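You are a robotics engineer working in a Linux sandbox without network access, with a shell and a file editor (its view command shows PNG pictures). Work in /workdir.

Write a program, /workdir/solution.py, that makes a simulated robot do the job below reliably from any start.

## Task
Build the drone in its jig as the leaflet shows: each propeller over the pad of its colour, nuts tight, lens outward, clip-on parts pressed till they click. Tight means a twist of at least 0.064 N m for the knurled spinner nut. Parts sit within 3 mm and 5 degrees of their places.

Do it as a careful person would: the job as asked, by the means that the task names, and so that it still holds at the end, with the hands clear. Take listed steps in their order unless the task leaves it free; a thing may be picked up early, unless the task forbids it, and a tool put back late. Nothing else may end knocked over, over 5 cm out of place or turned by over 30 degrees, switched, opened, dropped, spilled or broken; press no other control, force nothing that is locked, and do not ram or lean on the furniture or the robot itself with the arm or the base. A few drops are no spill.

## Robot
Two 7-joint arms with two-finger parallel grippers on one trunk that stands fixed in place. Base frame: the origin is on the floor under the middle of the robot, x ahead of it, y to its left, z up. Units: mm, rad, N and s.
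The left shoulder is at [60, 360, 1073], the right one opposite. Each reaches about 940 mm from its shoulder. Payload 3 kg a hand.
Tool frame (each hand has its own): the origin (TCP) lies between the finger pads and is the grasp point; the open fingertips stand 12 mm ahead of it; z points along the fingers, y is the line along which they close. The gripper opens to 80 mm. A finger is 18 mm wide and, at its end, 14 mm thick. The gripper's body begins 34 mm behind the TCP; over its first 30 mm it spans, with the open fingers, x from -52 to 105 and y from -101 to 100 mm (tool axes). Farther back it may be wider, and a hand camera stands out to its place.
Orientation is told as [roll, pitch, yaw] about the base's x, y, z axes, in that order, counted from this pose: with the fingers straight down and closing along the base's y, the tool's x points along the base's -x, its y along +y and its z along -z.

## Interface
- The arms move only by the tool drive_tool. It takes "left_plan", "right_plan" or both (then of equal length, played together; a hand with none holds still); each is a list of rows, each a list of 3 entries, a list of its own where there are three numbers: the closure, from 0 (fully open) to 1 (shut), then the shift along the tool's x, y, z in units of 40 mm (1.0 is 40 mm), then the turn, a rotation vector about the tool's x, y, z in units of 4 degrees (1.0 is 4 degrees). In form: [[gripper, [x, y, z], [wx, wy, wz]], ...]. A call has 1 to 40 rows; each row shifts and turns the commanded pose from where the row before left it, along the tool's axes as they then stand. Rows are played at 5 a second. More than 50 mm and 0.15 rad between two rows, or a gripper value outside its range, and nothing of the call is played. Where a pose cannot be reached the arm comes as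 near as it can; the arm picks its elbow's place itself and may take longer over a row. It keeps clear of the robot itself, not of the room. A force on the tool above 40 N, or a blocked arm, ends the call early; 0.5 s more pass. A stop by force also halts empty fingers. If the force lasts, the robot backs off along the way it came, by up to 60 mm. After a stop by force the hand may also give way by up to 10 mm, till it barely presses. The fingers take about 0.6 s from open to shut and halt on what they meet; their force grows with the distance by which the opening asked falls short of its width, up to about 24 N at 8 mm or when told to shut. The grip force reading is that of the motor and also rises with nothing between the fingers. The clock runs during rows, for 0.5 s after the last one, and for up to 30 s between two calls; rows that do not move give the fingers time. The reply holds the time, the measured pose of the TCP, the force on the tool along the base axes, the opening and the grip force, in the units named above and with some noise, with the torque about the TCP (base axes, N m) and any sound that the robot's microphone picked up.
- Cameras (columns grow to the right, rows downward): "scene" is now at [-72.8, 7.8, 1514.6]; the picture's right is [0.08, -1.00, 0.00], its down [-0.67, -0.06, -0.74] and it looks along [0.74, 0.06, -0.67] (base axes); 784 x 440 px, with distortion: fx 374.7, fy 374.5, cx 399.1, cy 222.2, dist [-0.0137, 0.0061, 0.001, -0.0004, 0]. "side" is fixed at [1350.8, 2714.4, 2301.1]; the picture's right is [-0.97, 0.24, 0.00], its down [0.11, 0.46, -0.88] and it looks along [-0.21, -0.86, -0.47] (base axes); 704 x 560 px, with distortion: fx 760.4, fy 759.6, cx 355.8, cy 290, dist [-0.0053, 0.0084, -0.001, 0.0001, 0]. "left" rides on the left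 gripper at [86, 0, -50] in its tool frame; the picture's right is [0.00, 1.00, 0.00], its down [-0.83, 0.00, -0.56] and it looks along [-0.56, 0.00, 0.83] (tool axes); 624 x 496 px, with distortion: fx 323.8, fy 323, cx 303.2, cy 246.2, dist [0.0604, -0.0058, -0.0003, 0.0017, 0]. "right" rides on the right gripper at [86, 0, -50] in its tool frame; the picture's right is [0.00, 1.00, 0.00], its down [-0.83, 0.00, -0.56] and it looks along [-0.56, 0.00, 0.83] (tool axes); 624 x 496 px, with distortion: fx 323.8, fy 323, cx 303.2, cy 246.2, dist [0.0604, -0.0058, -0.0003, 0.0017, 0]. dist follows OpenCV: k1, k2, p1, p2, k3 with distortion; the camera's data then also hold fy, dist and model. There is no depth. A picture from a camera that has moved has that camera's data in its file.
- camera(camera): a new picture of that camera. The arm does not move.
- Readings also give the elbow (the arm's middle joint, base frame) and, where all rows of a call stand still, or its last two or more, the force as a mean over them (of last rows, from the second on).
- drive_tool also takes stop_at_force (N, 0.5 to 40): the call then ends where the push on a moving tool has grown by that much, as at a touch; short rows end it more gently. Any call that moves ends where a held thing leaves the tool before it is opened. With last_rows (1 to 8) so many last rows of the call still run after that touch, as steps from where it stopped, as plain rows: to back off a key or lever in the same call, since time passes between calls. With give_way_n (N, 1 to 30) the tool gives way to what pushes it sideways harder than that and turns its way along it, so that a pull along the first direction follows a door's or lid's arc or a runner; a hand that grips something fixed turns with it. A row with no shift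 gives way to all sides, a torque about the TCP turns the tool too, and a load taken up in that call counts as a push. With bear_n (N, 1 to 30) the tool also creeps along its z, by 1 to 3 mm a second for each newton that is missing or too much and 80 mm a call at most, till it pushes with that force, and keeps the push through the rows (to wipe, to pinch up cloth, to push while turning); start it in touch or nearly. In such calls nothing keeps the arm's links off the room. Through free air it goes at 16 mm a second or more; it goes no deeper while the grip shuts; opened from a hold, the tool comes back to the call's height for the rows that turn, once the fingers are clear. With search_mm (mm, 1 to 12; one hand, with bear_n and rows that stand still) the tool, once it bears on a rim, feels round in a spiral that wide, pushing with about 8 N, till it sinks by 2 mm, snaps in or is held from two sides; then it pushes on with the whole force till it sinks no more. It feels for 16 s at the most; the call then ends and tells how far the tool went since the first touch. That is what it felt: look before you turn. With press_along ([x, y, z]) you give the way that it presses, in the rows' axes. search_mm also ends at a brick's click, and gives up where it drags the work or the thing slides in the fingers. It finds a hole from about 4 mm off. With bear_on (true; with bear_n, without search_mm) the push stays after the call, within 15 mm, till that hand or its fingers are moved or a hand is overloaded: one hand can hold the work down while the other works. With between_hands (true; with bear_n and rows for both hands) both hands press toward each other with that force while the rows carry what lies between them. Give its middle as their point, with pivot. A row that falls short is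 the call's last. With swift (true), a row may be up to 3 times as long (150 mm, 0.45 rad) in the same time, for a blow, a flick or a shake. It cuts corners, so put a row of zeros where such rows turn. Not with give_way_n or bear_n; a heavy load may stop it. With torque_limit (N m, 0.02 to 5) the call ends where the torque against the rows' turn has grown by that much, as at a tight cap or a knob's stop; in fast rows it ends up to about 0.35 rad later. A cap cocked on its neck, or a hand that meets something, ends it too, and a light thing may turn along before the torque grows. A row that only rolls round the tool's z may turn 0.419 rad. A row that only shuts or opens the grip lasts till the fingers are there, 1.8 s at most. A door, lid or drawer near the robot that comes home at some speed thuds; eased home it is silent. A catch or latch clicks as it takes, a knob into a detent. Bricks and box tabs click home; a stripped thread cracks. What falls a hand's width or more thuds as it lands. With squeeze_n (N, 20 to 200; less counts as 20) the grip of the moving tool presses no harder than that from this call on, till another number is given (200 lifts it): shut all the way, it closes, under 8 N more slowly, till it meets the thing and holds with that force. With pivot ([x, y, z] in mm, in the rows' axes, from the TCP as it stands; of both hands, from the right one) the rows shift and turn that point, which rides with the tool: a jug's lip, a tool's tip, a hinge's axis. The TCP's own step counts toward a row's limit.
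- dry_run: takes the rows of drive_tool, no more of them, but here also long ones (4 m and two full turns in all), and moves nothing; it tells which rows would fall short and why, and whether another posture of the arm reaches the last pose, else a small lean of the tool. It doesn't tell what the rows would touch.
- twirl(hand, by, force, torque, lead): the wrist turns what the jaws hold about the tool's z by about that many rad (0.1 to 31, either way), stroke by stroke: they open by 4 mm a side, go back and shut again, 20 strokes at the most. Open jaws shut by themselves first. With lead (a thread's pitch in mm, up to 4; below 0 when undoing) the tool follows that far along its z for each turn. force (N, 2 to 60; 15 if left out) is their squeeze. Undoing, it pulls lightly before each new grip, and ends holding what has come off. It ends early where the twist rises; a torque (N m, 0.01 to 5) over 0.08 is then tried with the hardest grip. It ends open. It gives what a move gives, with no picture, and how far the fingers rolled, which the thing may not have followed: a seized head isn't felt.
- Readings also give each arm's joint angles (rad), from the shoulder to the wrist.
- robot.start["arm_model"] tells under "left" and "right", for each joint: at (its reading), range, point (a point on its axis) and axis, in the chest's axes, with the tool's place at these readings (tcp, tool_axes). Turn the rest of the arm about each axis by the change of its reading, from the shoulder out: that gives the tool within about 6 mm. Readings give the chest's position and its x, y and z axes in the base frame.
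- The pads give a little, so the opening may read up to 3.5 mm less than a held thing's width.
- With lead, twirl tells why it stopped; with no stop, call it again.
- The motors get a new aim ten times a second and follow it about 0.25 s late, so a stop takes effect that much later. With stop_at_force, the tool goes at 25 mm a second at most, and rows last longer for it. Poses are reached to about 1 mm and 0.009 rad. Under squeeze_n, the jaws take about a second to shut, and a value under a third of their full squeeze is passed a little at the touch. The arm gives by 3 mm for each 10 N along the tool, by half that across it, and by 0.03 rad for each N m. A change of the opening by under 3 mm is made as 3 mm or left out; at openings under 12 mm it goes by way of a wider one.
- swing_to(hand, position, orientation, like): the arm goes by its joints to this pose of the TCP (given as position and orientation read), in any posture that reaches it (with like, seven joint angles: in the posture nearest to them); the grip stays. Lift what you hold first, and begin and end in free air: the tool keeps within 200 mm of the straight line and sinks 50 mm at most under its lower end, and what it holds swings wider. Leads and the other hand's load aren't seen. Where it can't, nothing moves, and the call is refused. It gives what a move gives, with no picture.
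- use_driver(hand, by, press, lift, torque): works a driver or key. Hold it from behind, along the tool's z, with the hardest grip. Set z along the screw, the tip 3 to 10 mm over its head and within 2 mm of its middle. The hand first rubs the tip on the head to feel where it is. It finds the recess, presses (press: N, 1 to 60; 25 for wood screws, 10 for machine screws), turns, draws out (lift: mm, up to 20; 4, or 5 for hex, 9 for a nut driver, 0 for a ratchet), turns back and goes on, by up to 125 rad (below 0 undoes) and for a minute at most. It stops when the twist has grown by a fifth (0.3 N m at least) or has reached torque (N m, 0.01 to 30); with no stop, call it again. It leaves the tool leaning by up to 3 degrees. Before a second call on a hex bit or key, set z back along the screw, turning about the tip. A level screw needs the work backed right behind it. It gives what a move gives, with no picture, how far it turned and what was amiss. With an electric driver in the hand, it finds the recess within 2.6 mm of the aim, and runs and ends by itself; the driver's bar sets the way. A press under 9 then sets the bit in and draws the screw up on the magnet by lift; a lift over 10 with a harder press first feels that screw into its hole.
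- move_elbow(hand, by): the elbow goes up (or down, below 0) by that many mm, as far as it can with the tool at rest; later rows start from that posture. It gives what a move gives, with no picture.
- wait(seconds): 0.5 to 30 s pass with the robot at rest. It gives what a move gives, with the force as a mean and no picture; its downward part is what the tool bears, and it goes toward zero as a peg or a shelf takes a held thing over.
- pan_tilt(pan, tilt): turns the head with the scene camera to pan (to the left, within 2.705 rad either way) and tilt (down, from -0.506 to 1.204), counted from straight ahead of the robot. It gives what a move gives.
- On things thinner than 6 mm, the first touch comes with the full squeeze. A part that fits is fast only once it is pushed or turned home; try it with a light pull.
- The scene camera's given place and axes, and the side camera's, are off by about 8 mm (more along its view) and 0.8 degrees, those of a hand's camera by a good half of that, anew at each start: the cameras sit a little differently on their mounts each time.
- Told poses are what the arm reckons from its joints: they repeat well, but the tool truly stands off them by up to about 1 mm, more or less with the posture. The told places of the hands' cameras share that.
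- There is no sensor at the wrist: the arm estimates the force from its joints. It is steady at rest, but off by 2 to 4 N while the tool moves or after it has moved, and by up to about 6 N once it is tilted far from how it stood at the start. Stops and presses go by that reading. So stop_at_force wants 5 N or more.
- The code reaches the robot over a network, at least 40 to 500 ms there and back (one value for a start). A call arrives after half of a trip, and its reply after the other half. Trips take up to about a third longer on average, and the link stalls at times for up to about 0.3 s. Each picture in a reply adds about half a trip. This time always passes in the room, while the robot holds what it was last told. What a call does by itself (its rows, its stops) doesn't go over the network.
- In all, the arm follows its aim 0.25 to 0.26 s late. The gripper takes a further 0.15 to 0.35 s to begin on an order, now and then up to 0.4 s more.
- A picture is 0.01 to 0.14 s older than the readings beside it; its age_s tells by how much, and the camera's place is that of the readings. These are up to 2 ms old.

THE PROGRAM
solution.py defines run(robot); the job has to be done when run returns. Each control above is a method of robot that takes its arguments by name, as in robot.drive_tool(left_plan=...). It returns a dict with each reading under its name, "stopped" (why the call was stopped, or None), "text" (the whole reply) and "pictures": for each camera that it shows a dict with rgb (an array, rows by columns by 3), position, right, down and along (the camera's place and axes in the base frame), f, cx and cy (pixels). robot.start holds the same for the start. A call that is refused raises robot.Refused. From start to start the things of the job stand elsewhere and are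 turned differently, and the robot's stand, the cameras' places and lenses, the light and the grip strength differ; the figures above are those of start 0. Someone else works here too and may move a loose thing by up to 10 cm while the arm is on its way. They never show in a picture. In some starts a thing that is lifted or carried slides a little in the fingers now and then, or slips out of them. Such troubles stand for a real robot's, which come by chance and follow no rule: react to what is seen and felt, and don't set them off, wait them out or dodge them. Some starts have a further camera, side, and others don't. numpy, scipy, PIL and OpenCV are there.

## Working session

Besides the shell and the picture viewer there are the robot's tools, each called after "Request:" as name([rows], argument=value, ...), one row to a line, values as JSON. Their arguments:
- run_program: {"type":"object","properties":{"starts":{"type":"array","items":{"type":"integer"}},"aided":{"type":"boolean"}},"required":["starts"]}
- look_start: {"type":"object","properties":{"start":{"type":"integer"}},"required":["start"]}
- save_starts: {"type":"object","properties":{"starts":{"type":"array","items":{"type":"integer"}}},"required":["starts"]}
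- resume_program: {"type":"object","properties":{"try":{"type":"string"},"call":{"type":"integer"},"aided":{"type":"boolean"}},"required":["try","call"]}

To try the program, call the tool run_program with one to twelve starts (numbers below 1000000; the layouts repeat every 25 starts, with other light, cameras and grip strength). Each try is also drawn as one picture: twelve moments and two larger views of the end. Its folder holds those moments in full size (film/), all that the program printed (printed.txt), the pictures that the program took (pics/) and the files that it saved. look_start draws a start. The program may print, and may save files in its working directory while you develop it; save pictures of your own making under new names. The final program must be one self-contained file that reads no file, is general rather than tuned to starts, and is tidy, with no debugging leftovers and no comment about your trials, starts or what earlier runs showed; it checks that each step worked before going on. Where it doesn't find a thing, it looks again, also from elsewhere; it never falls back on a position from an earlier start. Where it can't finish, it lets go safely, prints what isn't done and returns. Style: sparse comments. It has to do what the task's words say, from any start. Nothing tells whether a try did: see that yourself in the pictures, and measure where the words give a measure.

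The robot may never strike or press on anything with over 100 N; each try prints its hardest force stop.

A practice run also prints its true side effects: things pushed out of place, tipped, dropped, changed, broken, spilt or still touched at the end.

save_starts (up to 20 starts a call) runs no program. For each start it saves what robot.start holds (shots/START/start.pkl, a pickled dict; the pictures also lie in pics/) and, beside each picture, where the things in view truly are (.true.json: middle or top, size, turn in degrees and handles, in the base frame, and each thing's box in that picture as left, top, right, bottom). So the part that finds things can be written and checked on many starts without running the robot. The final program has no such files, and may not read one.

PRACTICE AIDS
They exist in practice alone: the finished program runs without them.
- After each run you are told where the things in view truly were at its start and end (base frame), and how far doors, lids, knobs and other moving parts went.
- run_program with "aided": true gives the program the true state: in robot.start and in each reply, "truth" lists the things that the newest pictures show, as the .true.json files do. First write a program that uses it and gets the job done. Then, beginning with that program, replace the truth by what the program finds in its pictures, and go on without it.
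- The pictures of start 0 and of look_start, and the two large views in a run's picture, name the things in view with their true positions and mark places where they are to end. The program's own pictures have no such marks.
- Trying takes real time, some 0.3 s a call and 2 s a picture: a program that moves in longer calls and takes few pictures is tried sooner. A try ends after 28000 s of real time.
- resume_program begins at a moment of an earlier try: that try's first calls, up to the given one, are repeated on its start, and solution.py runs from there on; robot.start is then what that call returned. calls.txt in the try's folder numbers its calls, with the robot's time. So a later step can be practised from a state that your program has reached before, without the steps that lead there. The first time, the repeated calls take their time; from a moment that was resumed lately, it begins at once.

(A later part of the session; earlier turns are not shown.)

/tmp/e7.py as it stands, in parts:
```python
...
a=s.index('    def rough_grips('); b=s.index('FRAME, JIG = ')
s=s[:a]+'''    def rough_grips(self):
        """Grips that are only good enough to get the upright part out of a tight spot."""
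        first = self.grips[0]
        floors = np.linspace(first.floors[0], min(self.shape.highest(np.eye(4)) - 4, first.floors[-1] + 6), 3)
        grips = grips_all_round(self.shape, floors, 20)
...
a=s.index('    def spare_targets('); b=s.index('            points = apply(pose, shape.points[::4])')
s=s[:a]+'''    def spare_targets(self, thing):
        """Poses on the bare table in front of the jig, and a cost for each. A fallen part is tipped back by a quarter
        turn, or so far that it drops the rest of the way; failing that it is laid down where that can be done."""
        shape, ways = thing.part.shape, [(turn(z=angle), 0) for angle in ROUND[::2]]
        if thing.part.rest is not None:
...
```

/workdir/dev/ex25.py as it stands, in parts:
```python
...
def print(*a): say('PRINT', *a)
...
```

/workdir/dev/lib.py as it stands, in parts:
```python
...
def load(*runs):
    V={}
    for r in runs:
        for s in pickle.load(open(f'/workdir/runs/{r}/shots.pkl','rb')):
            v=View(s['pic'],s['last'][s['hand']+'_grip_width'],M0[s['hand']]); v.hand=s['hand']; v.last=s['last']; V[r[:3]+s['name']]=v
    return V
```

View /workdir/v/a.png

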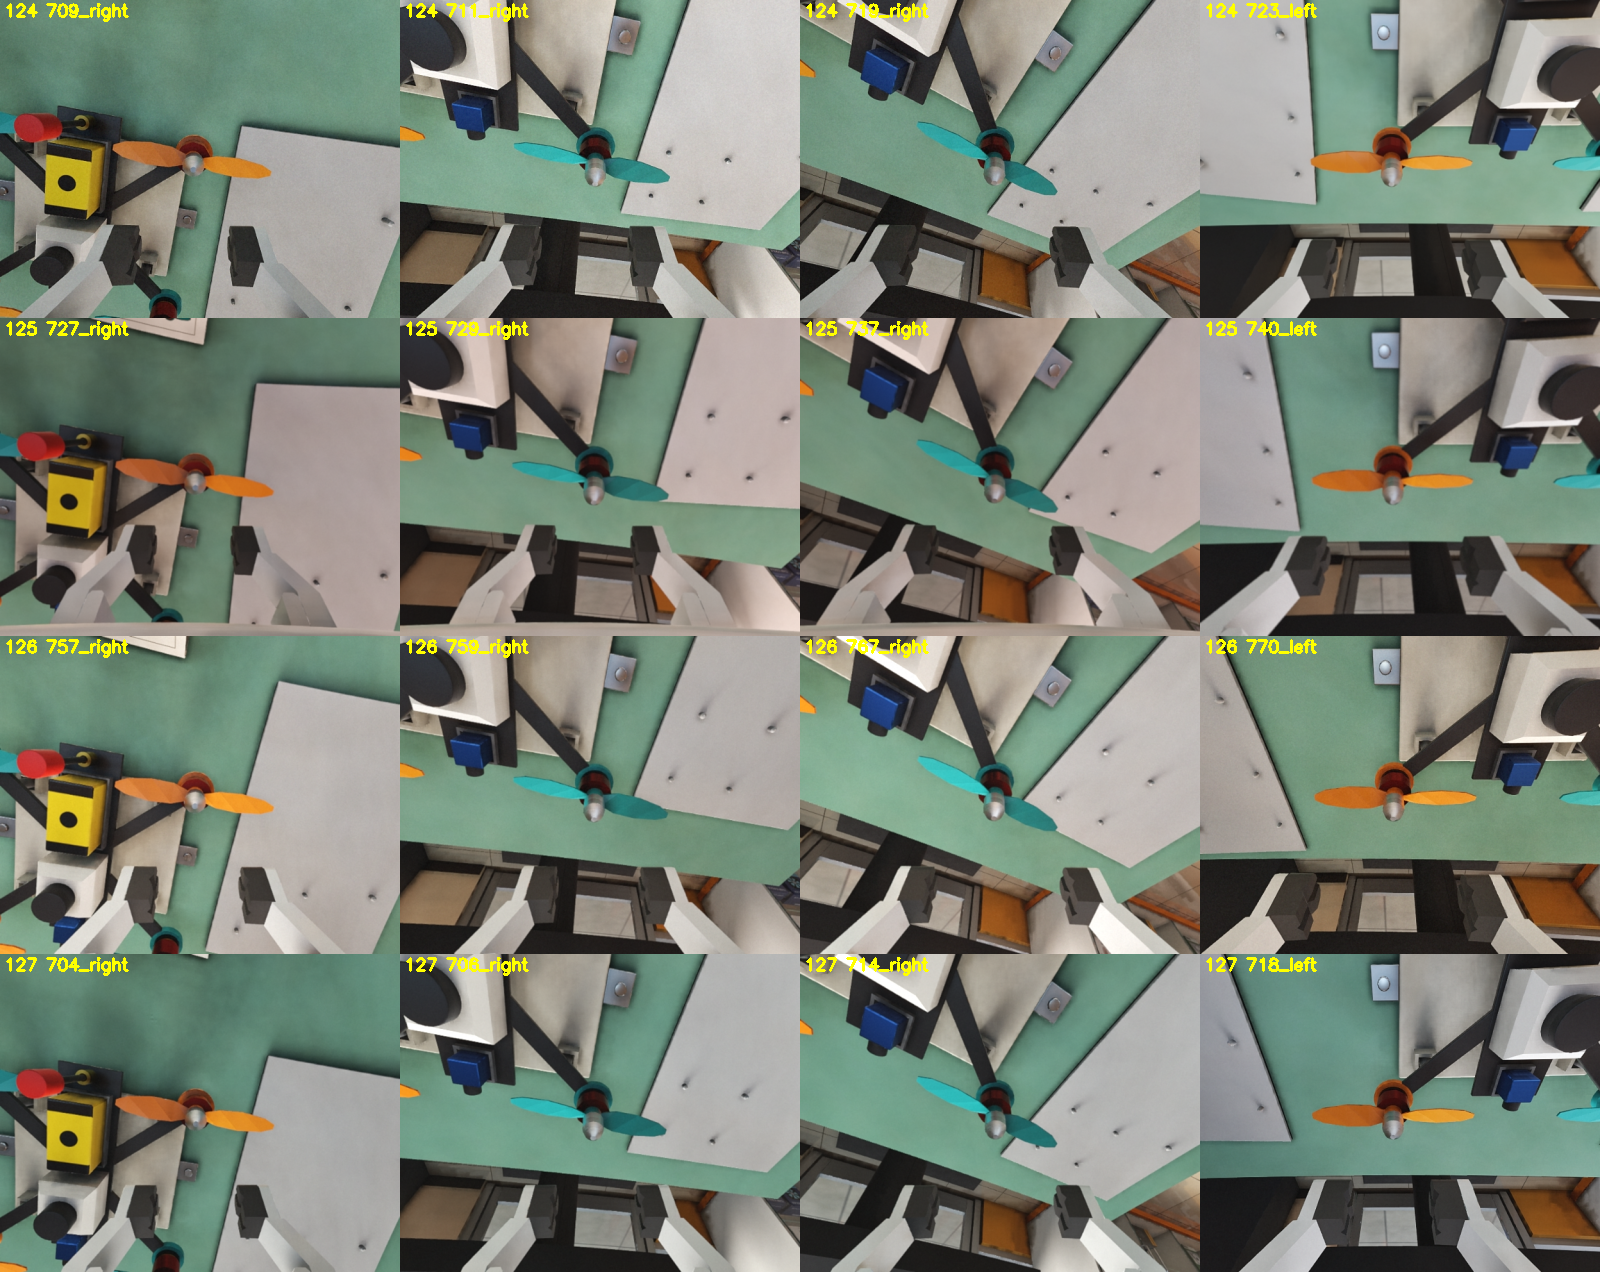

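View /workdir/v/b.png

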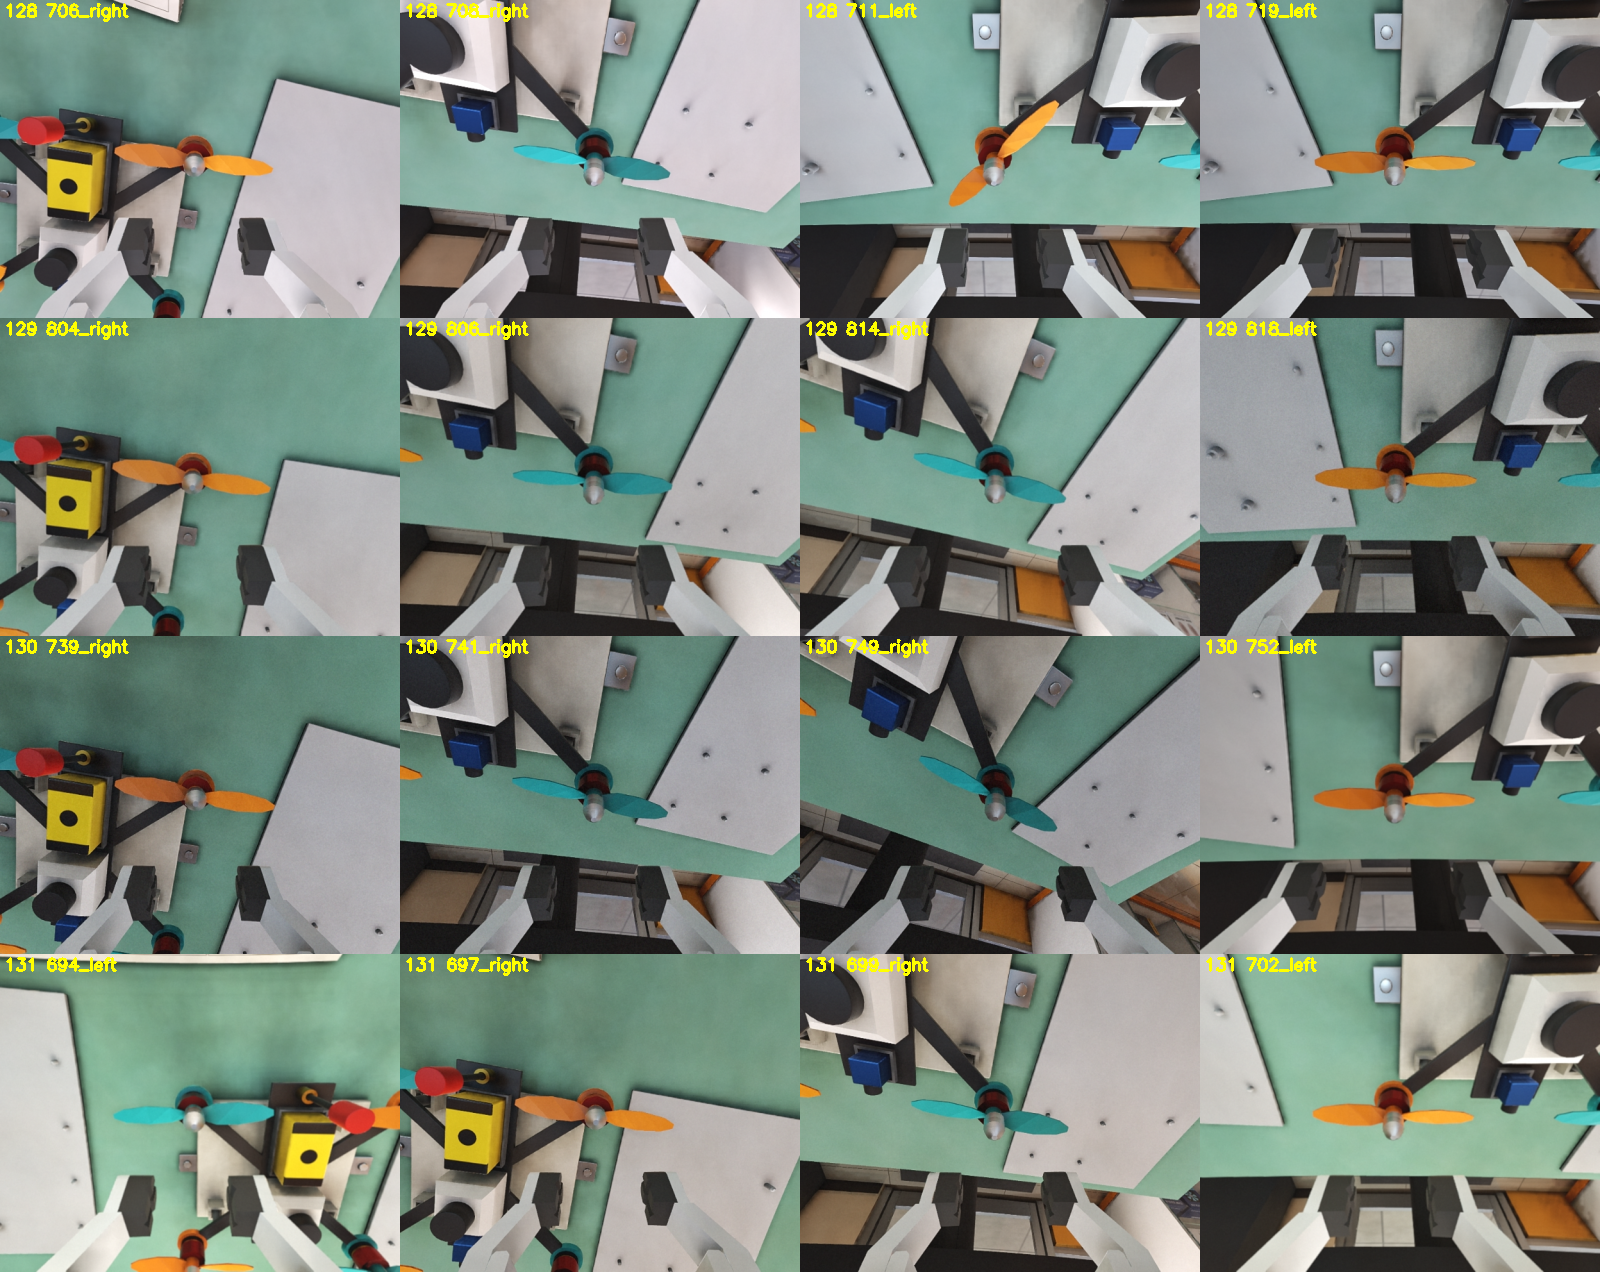

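View /workdir/v/c.png

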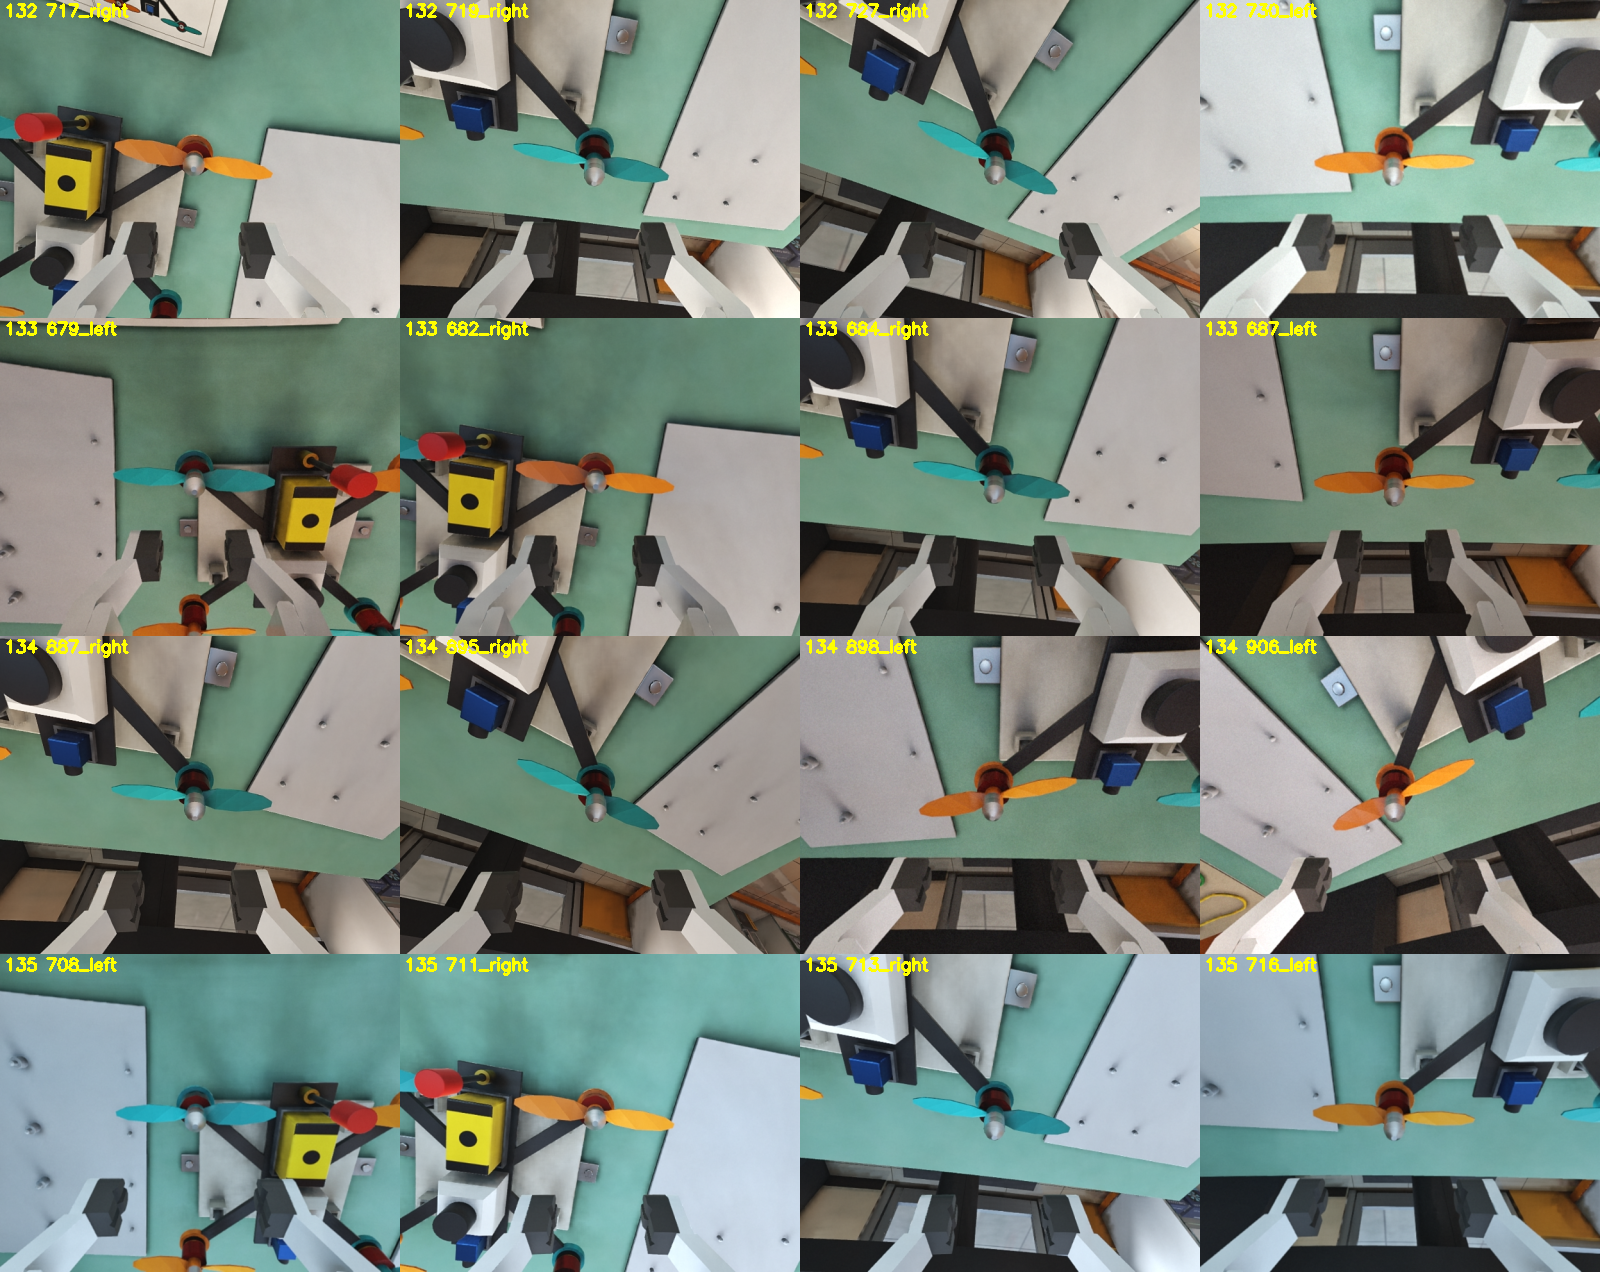

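```bash
cd /workdir && head -3 runs/036_start131/calls.txt | cut -c1-200; grep -i -m3 "snap\|click\|heard" runs/036_start131/calls.txt | cut -c1-250; for s in 124 125 126 127 128 129 130 131 132 133 134 135; do f=runs/036_start$s/calls.txt; echo "$s snap $(grep -ci snap $f) thud $(grep -ci thud $f) crack $(grep -ci crack $f) stopped $(grep -ci stopped $f)"; done
python3 - <<'EOF'
import os,cv2,numpy as np,json
def last(s):
    d=f'/workdir/runs/036_start{s}/pics'
    return d,sorted((f for f in os.listdir(d) if f.endswith('.png')),key=lambda f:int(f.split('_')[0]))
ims=[]
for s,idx in ((127,-5),(129,-4),(134,-6),(134,-5)):
    d,fs=last(s); im=cv2.imread(f'{d}/{fs[idx]}'); cv2.putText(im,f'{s} {fs[idx][:-4]}',(4,16),0,.55,(0,255,255),2); ims.append(im)
cv2.imwrite('v/a.png',np.vstack([np.hstack(ims[:2]),np.hstack(ims[2:])]))
for s in (131,135):
    d,fs=last(s)
    print(s,[(f[:-4],[int(x) for x in json.load(open(f'{d}/{f[:-4]}.json'))['position']]) for f in fs[10:48]])
EOF
```

```text
1 0.1 s camera
2 0.6 s camera
3 8.4 s drive_tool
124 snap 0 thud 0 crack 0 stopped 0
125 snap 0 thud 0 crack 0 stopped 0
126 snap 0 thud 0 crack 0 stopped 0
127 snap 0 thud 0 crack 0 stopped 0
128 snap 0 thud 0 crack 0 stopped 0
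129 snap 0 thud 0 crack 0 stopped 0
130 snap 0 thud 0 crack 0 stopped 0
131 snap 0 thud 0 crack 0 stopped 0
132 snap 0 thud 0 crack 0 stopped 0
133 snap 0 thud 0 crack 0 stopped 0
134 snap 0 thud 0 crack 0 stopped 0
135 snap 0 thud 0 crack 0 stopped 0
131 [('019_left', [641, 107, 975]), ('021_left', [671, 157, 976]), ('024_left', [815, 191, 976]), ('026_left', [878, 74, 993]), ('029_left', [814, 378, 951]), ('032_left', [937, 368, 968]), ('036_right', [814, -205, 940]), ('039_right', [910, -205, 969]), ('042_right', [810, -103, 844]), ('050_right', [832, 61, 892]), ('059_right', [832, 60, 878]), ('063_right', [803, -176, 854]), ('070_right', [823, 60, 903]), ('078_right', [823, 60, 895]), ('082_right', [681, -234, 845]), ('089_right', [790, 61, 869]), ('104_right', [790, 60, 880]), ('108_right', [886, -106, 881]), ('115_right', [823, 61, 914]), ('130_right', [823, 60, 916]), ('134_right', [739, -181, 853]), ('141_right', [669, 109, 830]), ('147_right', [670, 109, 847]), ('152_left', [558, 18, 869]), ('156_left', [476, 11, 951]), ('160_right', [682, 12, 896]), ('164_left', [647, 23, 870]), ('171_left', [889, 63, 898]), ('184_left', [889, 62, 908]), ('187_left', [645, -208, 865]), ('194_left', [924, 156, 919]), ('203_left', [922, 157, 901]), ('208_right', [640, -128, 878]), ('210_right', [638, -125, 877]), ('217_right', [904, -15, 933]), ('222_right', [903, -16, 912]), ('225_right', [903, -16, 932]), ('234_right', [901, -17, 912])]
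135 [('019_left', [644, 105, 974]), ('021_left', [674, 153, 974]), ('024_left', [812, 186, 974]), ('026_left', [871, 73, 990]), ('029_left', [810, 375, 948]), ('032_left', [932, 365, 966]), ('036_right', [812, -203, 951]), ('039_right', [905, -203, 978]), ('043_right', [863, -147, 855]), ('051_right', [823, 62, 904]), ('060_right', [823, 63, 888]), ('064_right', [859, -223, 854]), ('071_right', [823, 62, 901]), ('079_right', [822, 63, 895]), ('083_right', [740, -276, 844]), ('090_right', [789, 63, 870]), ('104_right', [789, 64, 881]), ('108_right', [931, -154, 896]), ('115_right', [806, 62, 929]), ('130_right', [806, 64, 930]), ('134_right', [925, -289, 903]), ('141_right', [684, 90, 880]), ('148_right', [683, 90, 896]), ('152_right', [908, -230, 886]), ('158_right', [850, 63, 916]), ('171_right', [850, 62, 922]), ('176_left', [706, -249, 868]), ('183_left', [922, 156, 919]), ('193_left', [922, 157, 900]), ('197_right', [663, -182, 883]), ('201_right', [629, -268, 952]), ('203_right', [740, -171, 903]), ('206_right', [672, -188, 878]), ('213_right', [903, -13, 933]), ('222_right', [903, -13, 912]), ('226_right', [802, -206, 844]), ('232_right', [767, -1, 897]), ('237_right', [765, -1, 877])]
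```

View /workdir/v/a.png

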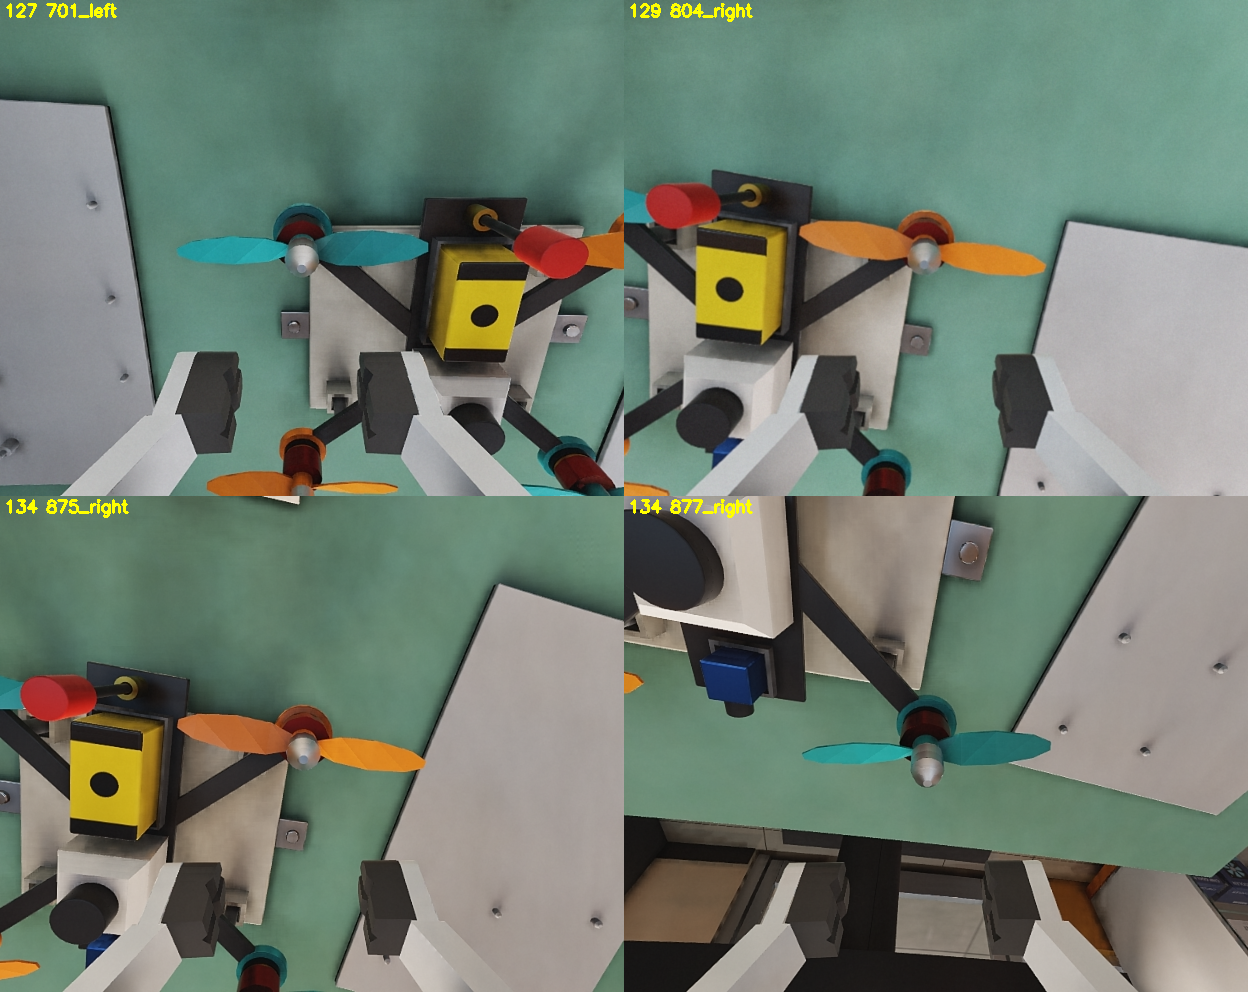

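```bash
cd /workdir && python3 - <<'EOF'
import cv2,numpy as np
rows=[]
for s,fs in ((131,['141_right','147_right','152_left','156_left']),(135,['036_right','176_left','197_right','201_right'])):
    ims=[]
    for f in fs:
        im=cv2.resize(cv2.imread(f'runs/036_start{s}/pics/{f}.png'),(468,372),interpolation=cv2.INTER_AREA); cv2.putText(im,f'{s} {f}',(4,16),0,.55,(0,255,255),2); ims.append(im)
    rows.append(np.hstack(ims))
cv2.imwrite('v/a.png',np.vstack(rows))
EOF
cat src/d_arm.py | sed -n '/^class Arm/,$p' | head -150
```

```text
class Arm:
    """Keeps track of the commanded pose (aim), which is what the rows act on."""

    def __init__(self, robot, side):
        self.robot, self.side, self.sign = robot, side, 1 if side == "left" else -1
        self.reply, self.clicks = robot.start, 0
        self.mount, self.closure, self.load = TOLD_CAMERA, 0.0, None
        self.aim = self.pose

    def read(self, name):
        return np.array(self.reply[f"{self.side}_{name}"], float)

    @property
    def pose(self):
        axes = Rotation.from_euler("xyz", self.read("orientation")).as_matrix()
        return rigid(self.read("position"), axes) @ DOWN

    @property
    def width(self):
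        return float(self.read("grip_width"))

    @property
    def holds(self):
        lost = "left the tool" in str(self.reply.get("stopped"))
        return self.load is not None and not lost and self.width > max(self.load.grip.width - 6, SHUT)

    @property
    def lag(self):
        """How far the tool stays over its aim."""
        return self.pose[2, 3] - self.aim[2, 3]

    def look(self):
        return View(self.robot.camera(camera=self.side)["pictures"][self.side], self.pose, self.width, self.mount)

    def rows(self, poses, step=40):
        rows = []
        for pose in poses:
            spin, way = turn_between(self.aim, pose), (pose - self.aim)[:3, 3]
            only_rolls = np.abs([*spin[:2], *(way @ pose[:3, :2])]).max() < 1e-6
            count = int(max(np.linalg.norm(way) / step, np.linalg.norm(spin) / (23.9 if only_rolls else 8.5))) + 1
            for i in range(count):
                axes = (self.aim @ turn(*spin * i / count))[:3, :3]
                rows.append([self.closure, (way @ axes / count / 40).tolist(), (spin / count / 4).tolist()])
            self.aim = pose
        return rows

    def can_follow(self, poses):
        rows = copy.copy(self).rows(poses)
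        return len(rows) <= 40 and "fall short" not in self.robot.dry_run(**{f"{self.side}_plan": rows})["text"]

    def jaw_row(self, opening):
        self.closure = float(np.clip(1 - opening / 80, 0, 1))
        return [[self.closure, *STILL]]

    def drive(self, rows, **options):
        """Plays the rows and tells whether they all ran."""
        for first in range(0, len(rows), 40):
            self.reply = self.robot.drive_tool(**{f"{self.side}_plan": rows[first:first + 40]}, **options)
            self.clicks += any(word in str(self.reply.get("heard")) for word in ("snap", "click"))
            if self.reply["stopped"]:
                self.aim = self.pose
                return False
        return True

    def resync(self):
        """Draws the aim toward the measured pose; only where nothing pushes on the tool."""
        pose = self.pose
        share = 1.0 if distance(pose, self.aim) > 1.8 else 0.35
        self.aim = nudge_about(self.aim, [*share * (pose - self.aim)[:3, 3], 0, 0, 0])
        self.aim = self.aim @ turn(*share * turn_between(self.aim, pose))

    def move(self, *poses, step=40, **options):
        """A move through free air that has to arrive."""
        for path in (poses, poses[-1:]):
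            if not self.drive(self.rows(path, step) + [[self.closure, *STILL]], **options):
                raise Trouble(f"the {self.side} arm was stopped: {self.reply['stopped']}")
            miss = distance(self.pose, poses[-1]) + 1.5 * np.linalg.norm(turn_between(self.pose, poses[-1]))
            self.resync()
            if miss < 4:
                return
            if miss > 40:
                break
            self.aim = self.pose
        self.aim = self.pose
        raise Trouble(f"the {self.side} arm fell {miss:.0f} mm short")

    def push(self, pose, step=3, **options):
        """A move that may meet something."""
        return self.drive(self.rows([pose], step), **options)

    def relax(self):
        self.push(self.pose)

    def grip(self, opening):
        self.drive(self.jaw_row(opening))
        if opening > 0:
            self.aim = self.pose

    def raise_elbow(self):
        """Swings the shoulder back where it has turned over and left the elbow hanging."""
        joints = self.read("joint angles")
        if abs(joints[2]) > 0.8:
            with contextlib.suppress(self.robot.Refused):
                self.reply = self.robot.swing_to(hand=self.side, position=self.read("position").tolist(),
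                                                 orientation=self.read("orientation").tolist(),
                                                 like=[-0.25, 0.25, 0, 2, 0, 0.9, joints[6]])
                self.aim = self.pose

    def route(self, start, goal):
        """Poses from start to goal that keep the arm within its reach and the last joint off its stops."""
        def swung(z):
            swing = unit(np.cross(start[:3, 2], z)) * np.arccos(np.clip(z @ start[:3, 2], -1, 1))[..., None]
            return Rotation.from_rotvec(swing).as_matrix() @ start[:3, :3]

        ends = Posture(self.sign, np.array([start, goal]))
        twist, needed = turn_between(rigid(axes=swung(goal[:3, 2])), goal)[2], self.sign * (ends.roll[0] - ends.roll[1])
        twist = needed + wrap(twist - needed)
        angle = np.hypot(twist, np.degrees(np.linalg.norm((goal - start)[:3, 2])))
        share = np.linspace(0, 1, int(max(distance(start, goal) / 36, angle / 7.8)) + 2)[:, None]
        poses = start + share[:, None] * (goal - start)
        for _ in range(15):
            poses[:, :3, 2] = unit(poses[:, :3, 2])
            posture = Posture(self.sign, poses)
            over = posture.stretch - max(MOST_STRETCH - 4, *ends.stretch)
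            straight = posture.bend < min(LEAST_BEND + 4, *ends.bend) - 0.01
            poses[:, :3, 3] -= np.maximum(over, 0)[:, None] * posture.outward
            poses[:, :3, 2] -= 0.035 * straight[:, None] * posture.outward
        poses[:, :3, :3] = swung(unit(poses[:, :3, 2])) @ Rotation.from_euler("z", share * twist, True).as_matrix()
        return poses
```

View /workdir/v/a.png

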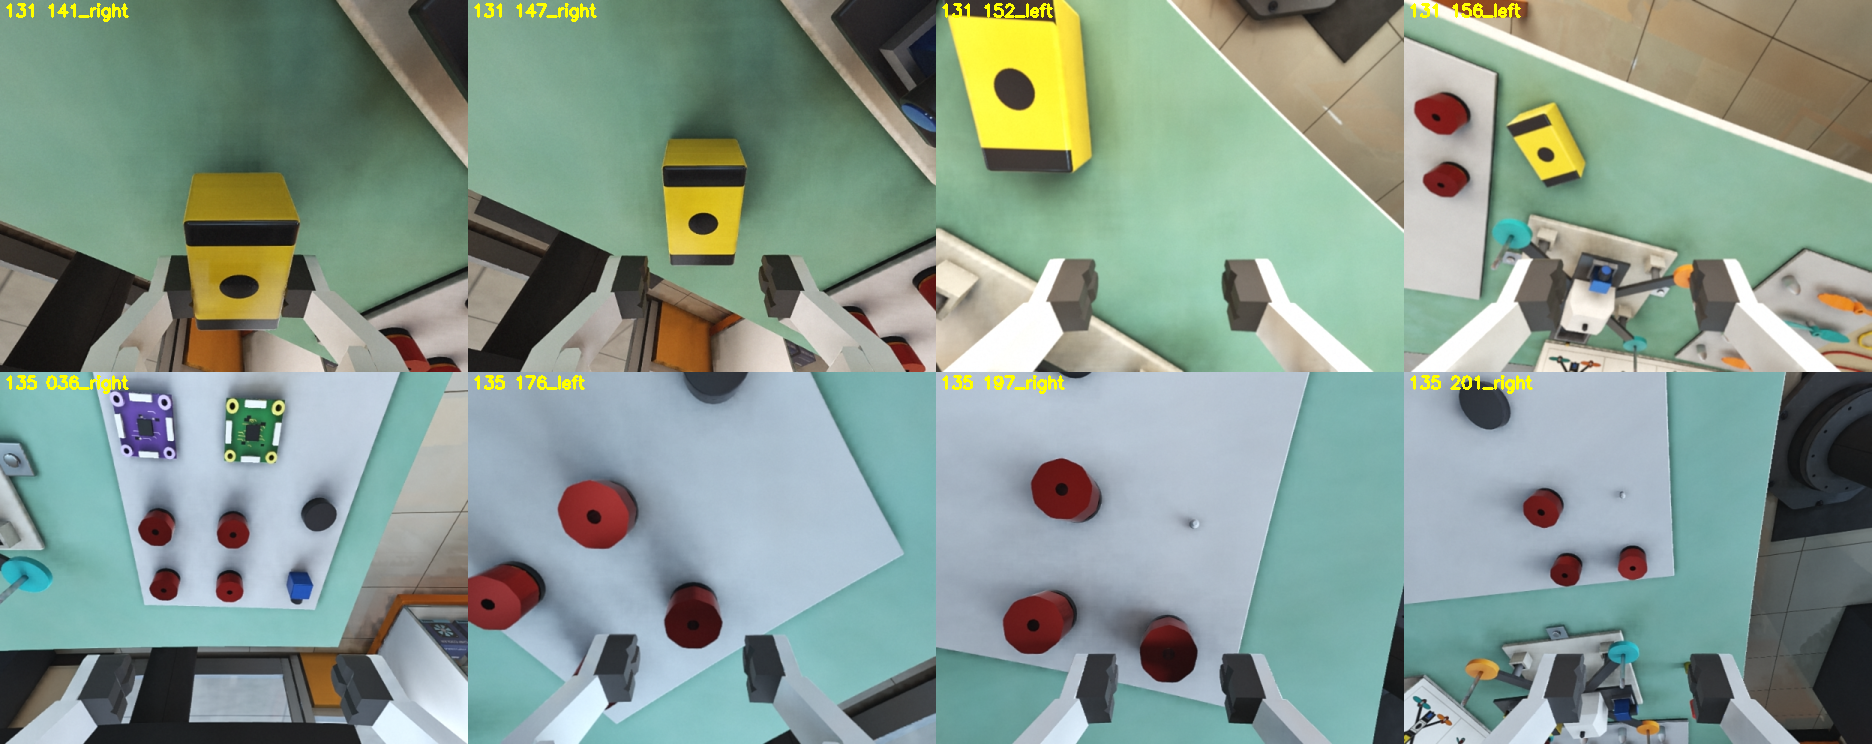

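```bash
cd /workdir; echo ---; grep -n "#" solution.py | cut -c1-130; echo ---; grep -n -i "start [0-9]\|trial\|debug\|truth\|open(\|pickle\|TODO" solution.py; cmp solution.py runs/036_start135/solution.py && echo "solution.py is the tested file"
```

```text
---
22:# ---------------------------------------------------------------- poses (4 x 4 matrices)
91:# ---------------------------------------------------------------- shapes
225:# ---------------------------------------------------------------- the kit (z up from each part's foot)
469:# ---------------------------------------------------------------- pictures
473:# hue, how far it may be off, range of saturation, range of brightness
765:# ---------------------------------------------------------------- arms
945:# ---------------------------------------------------------------- keeping clear
1160:# ---------------------------------------------------------------- the bench
1471:# ---------------------------------------------------------------- the job
1625:            # one open finger nudges it over onto its hub
---
solution.py is the tested file
```

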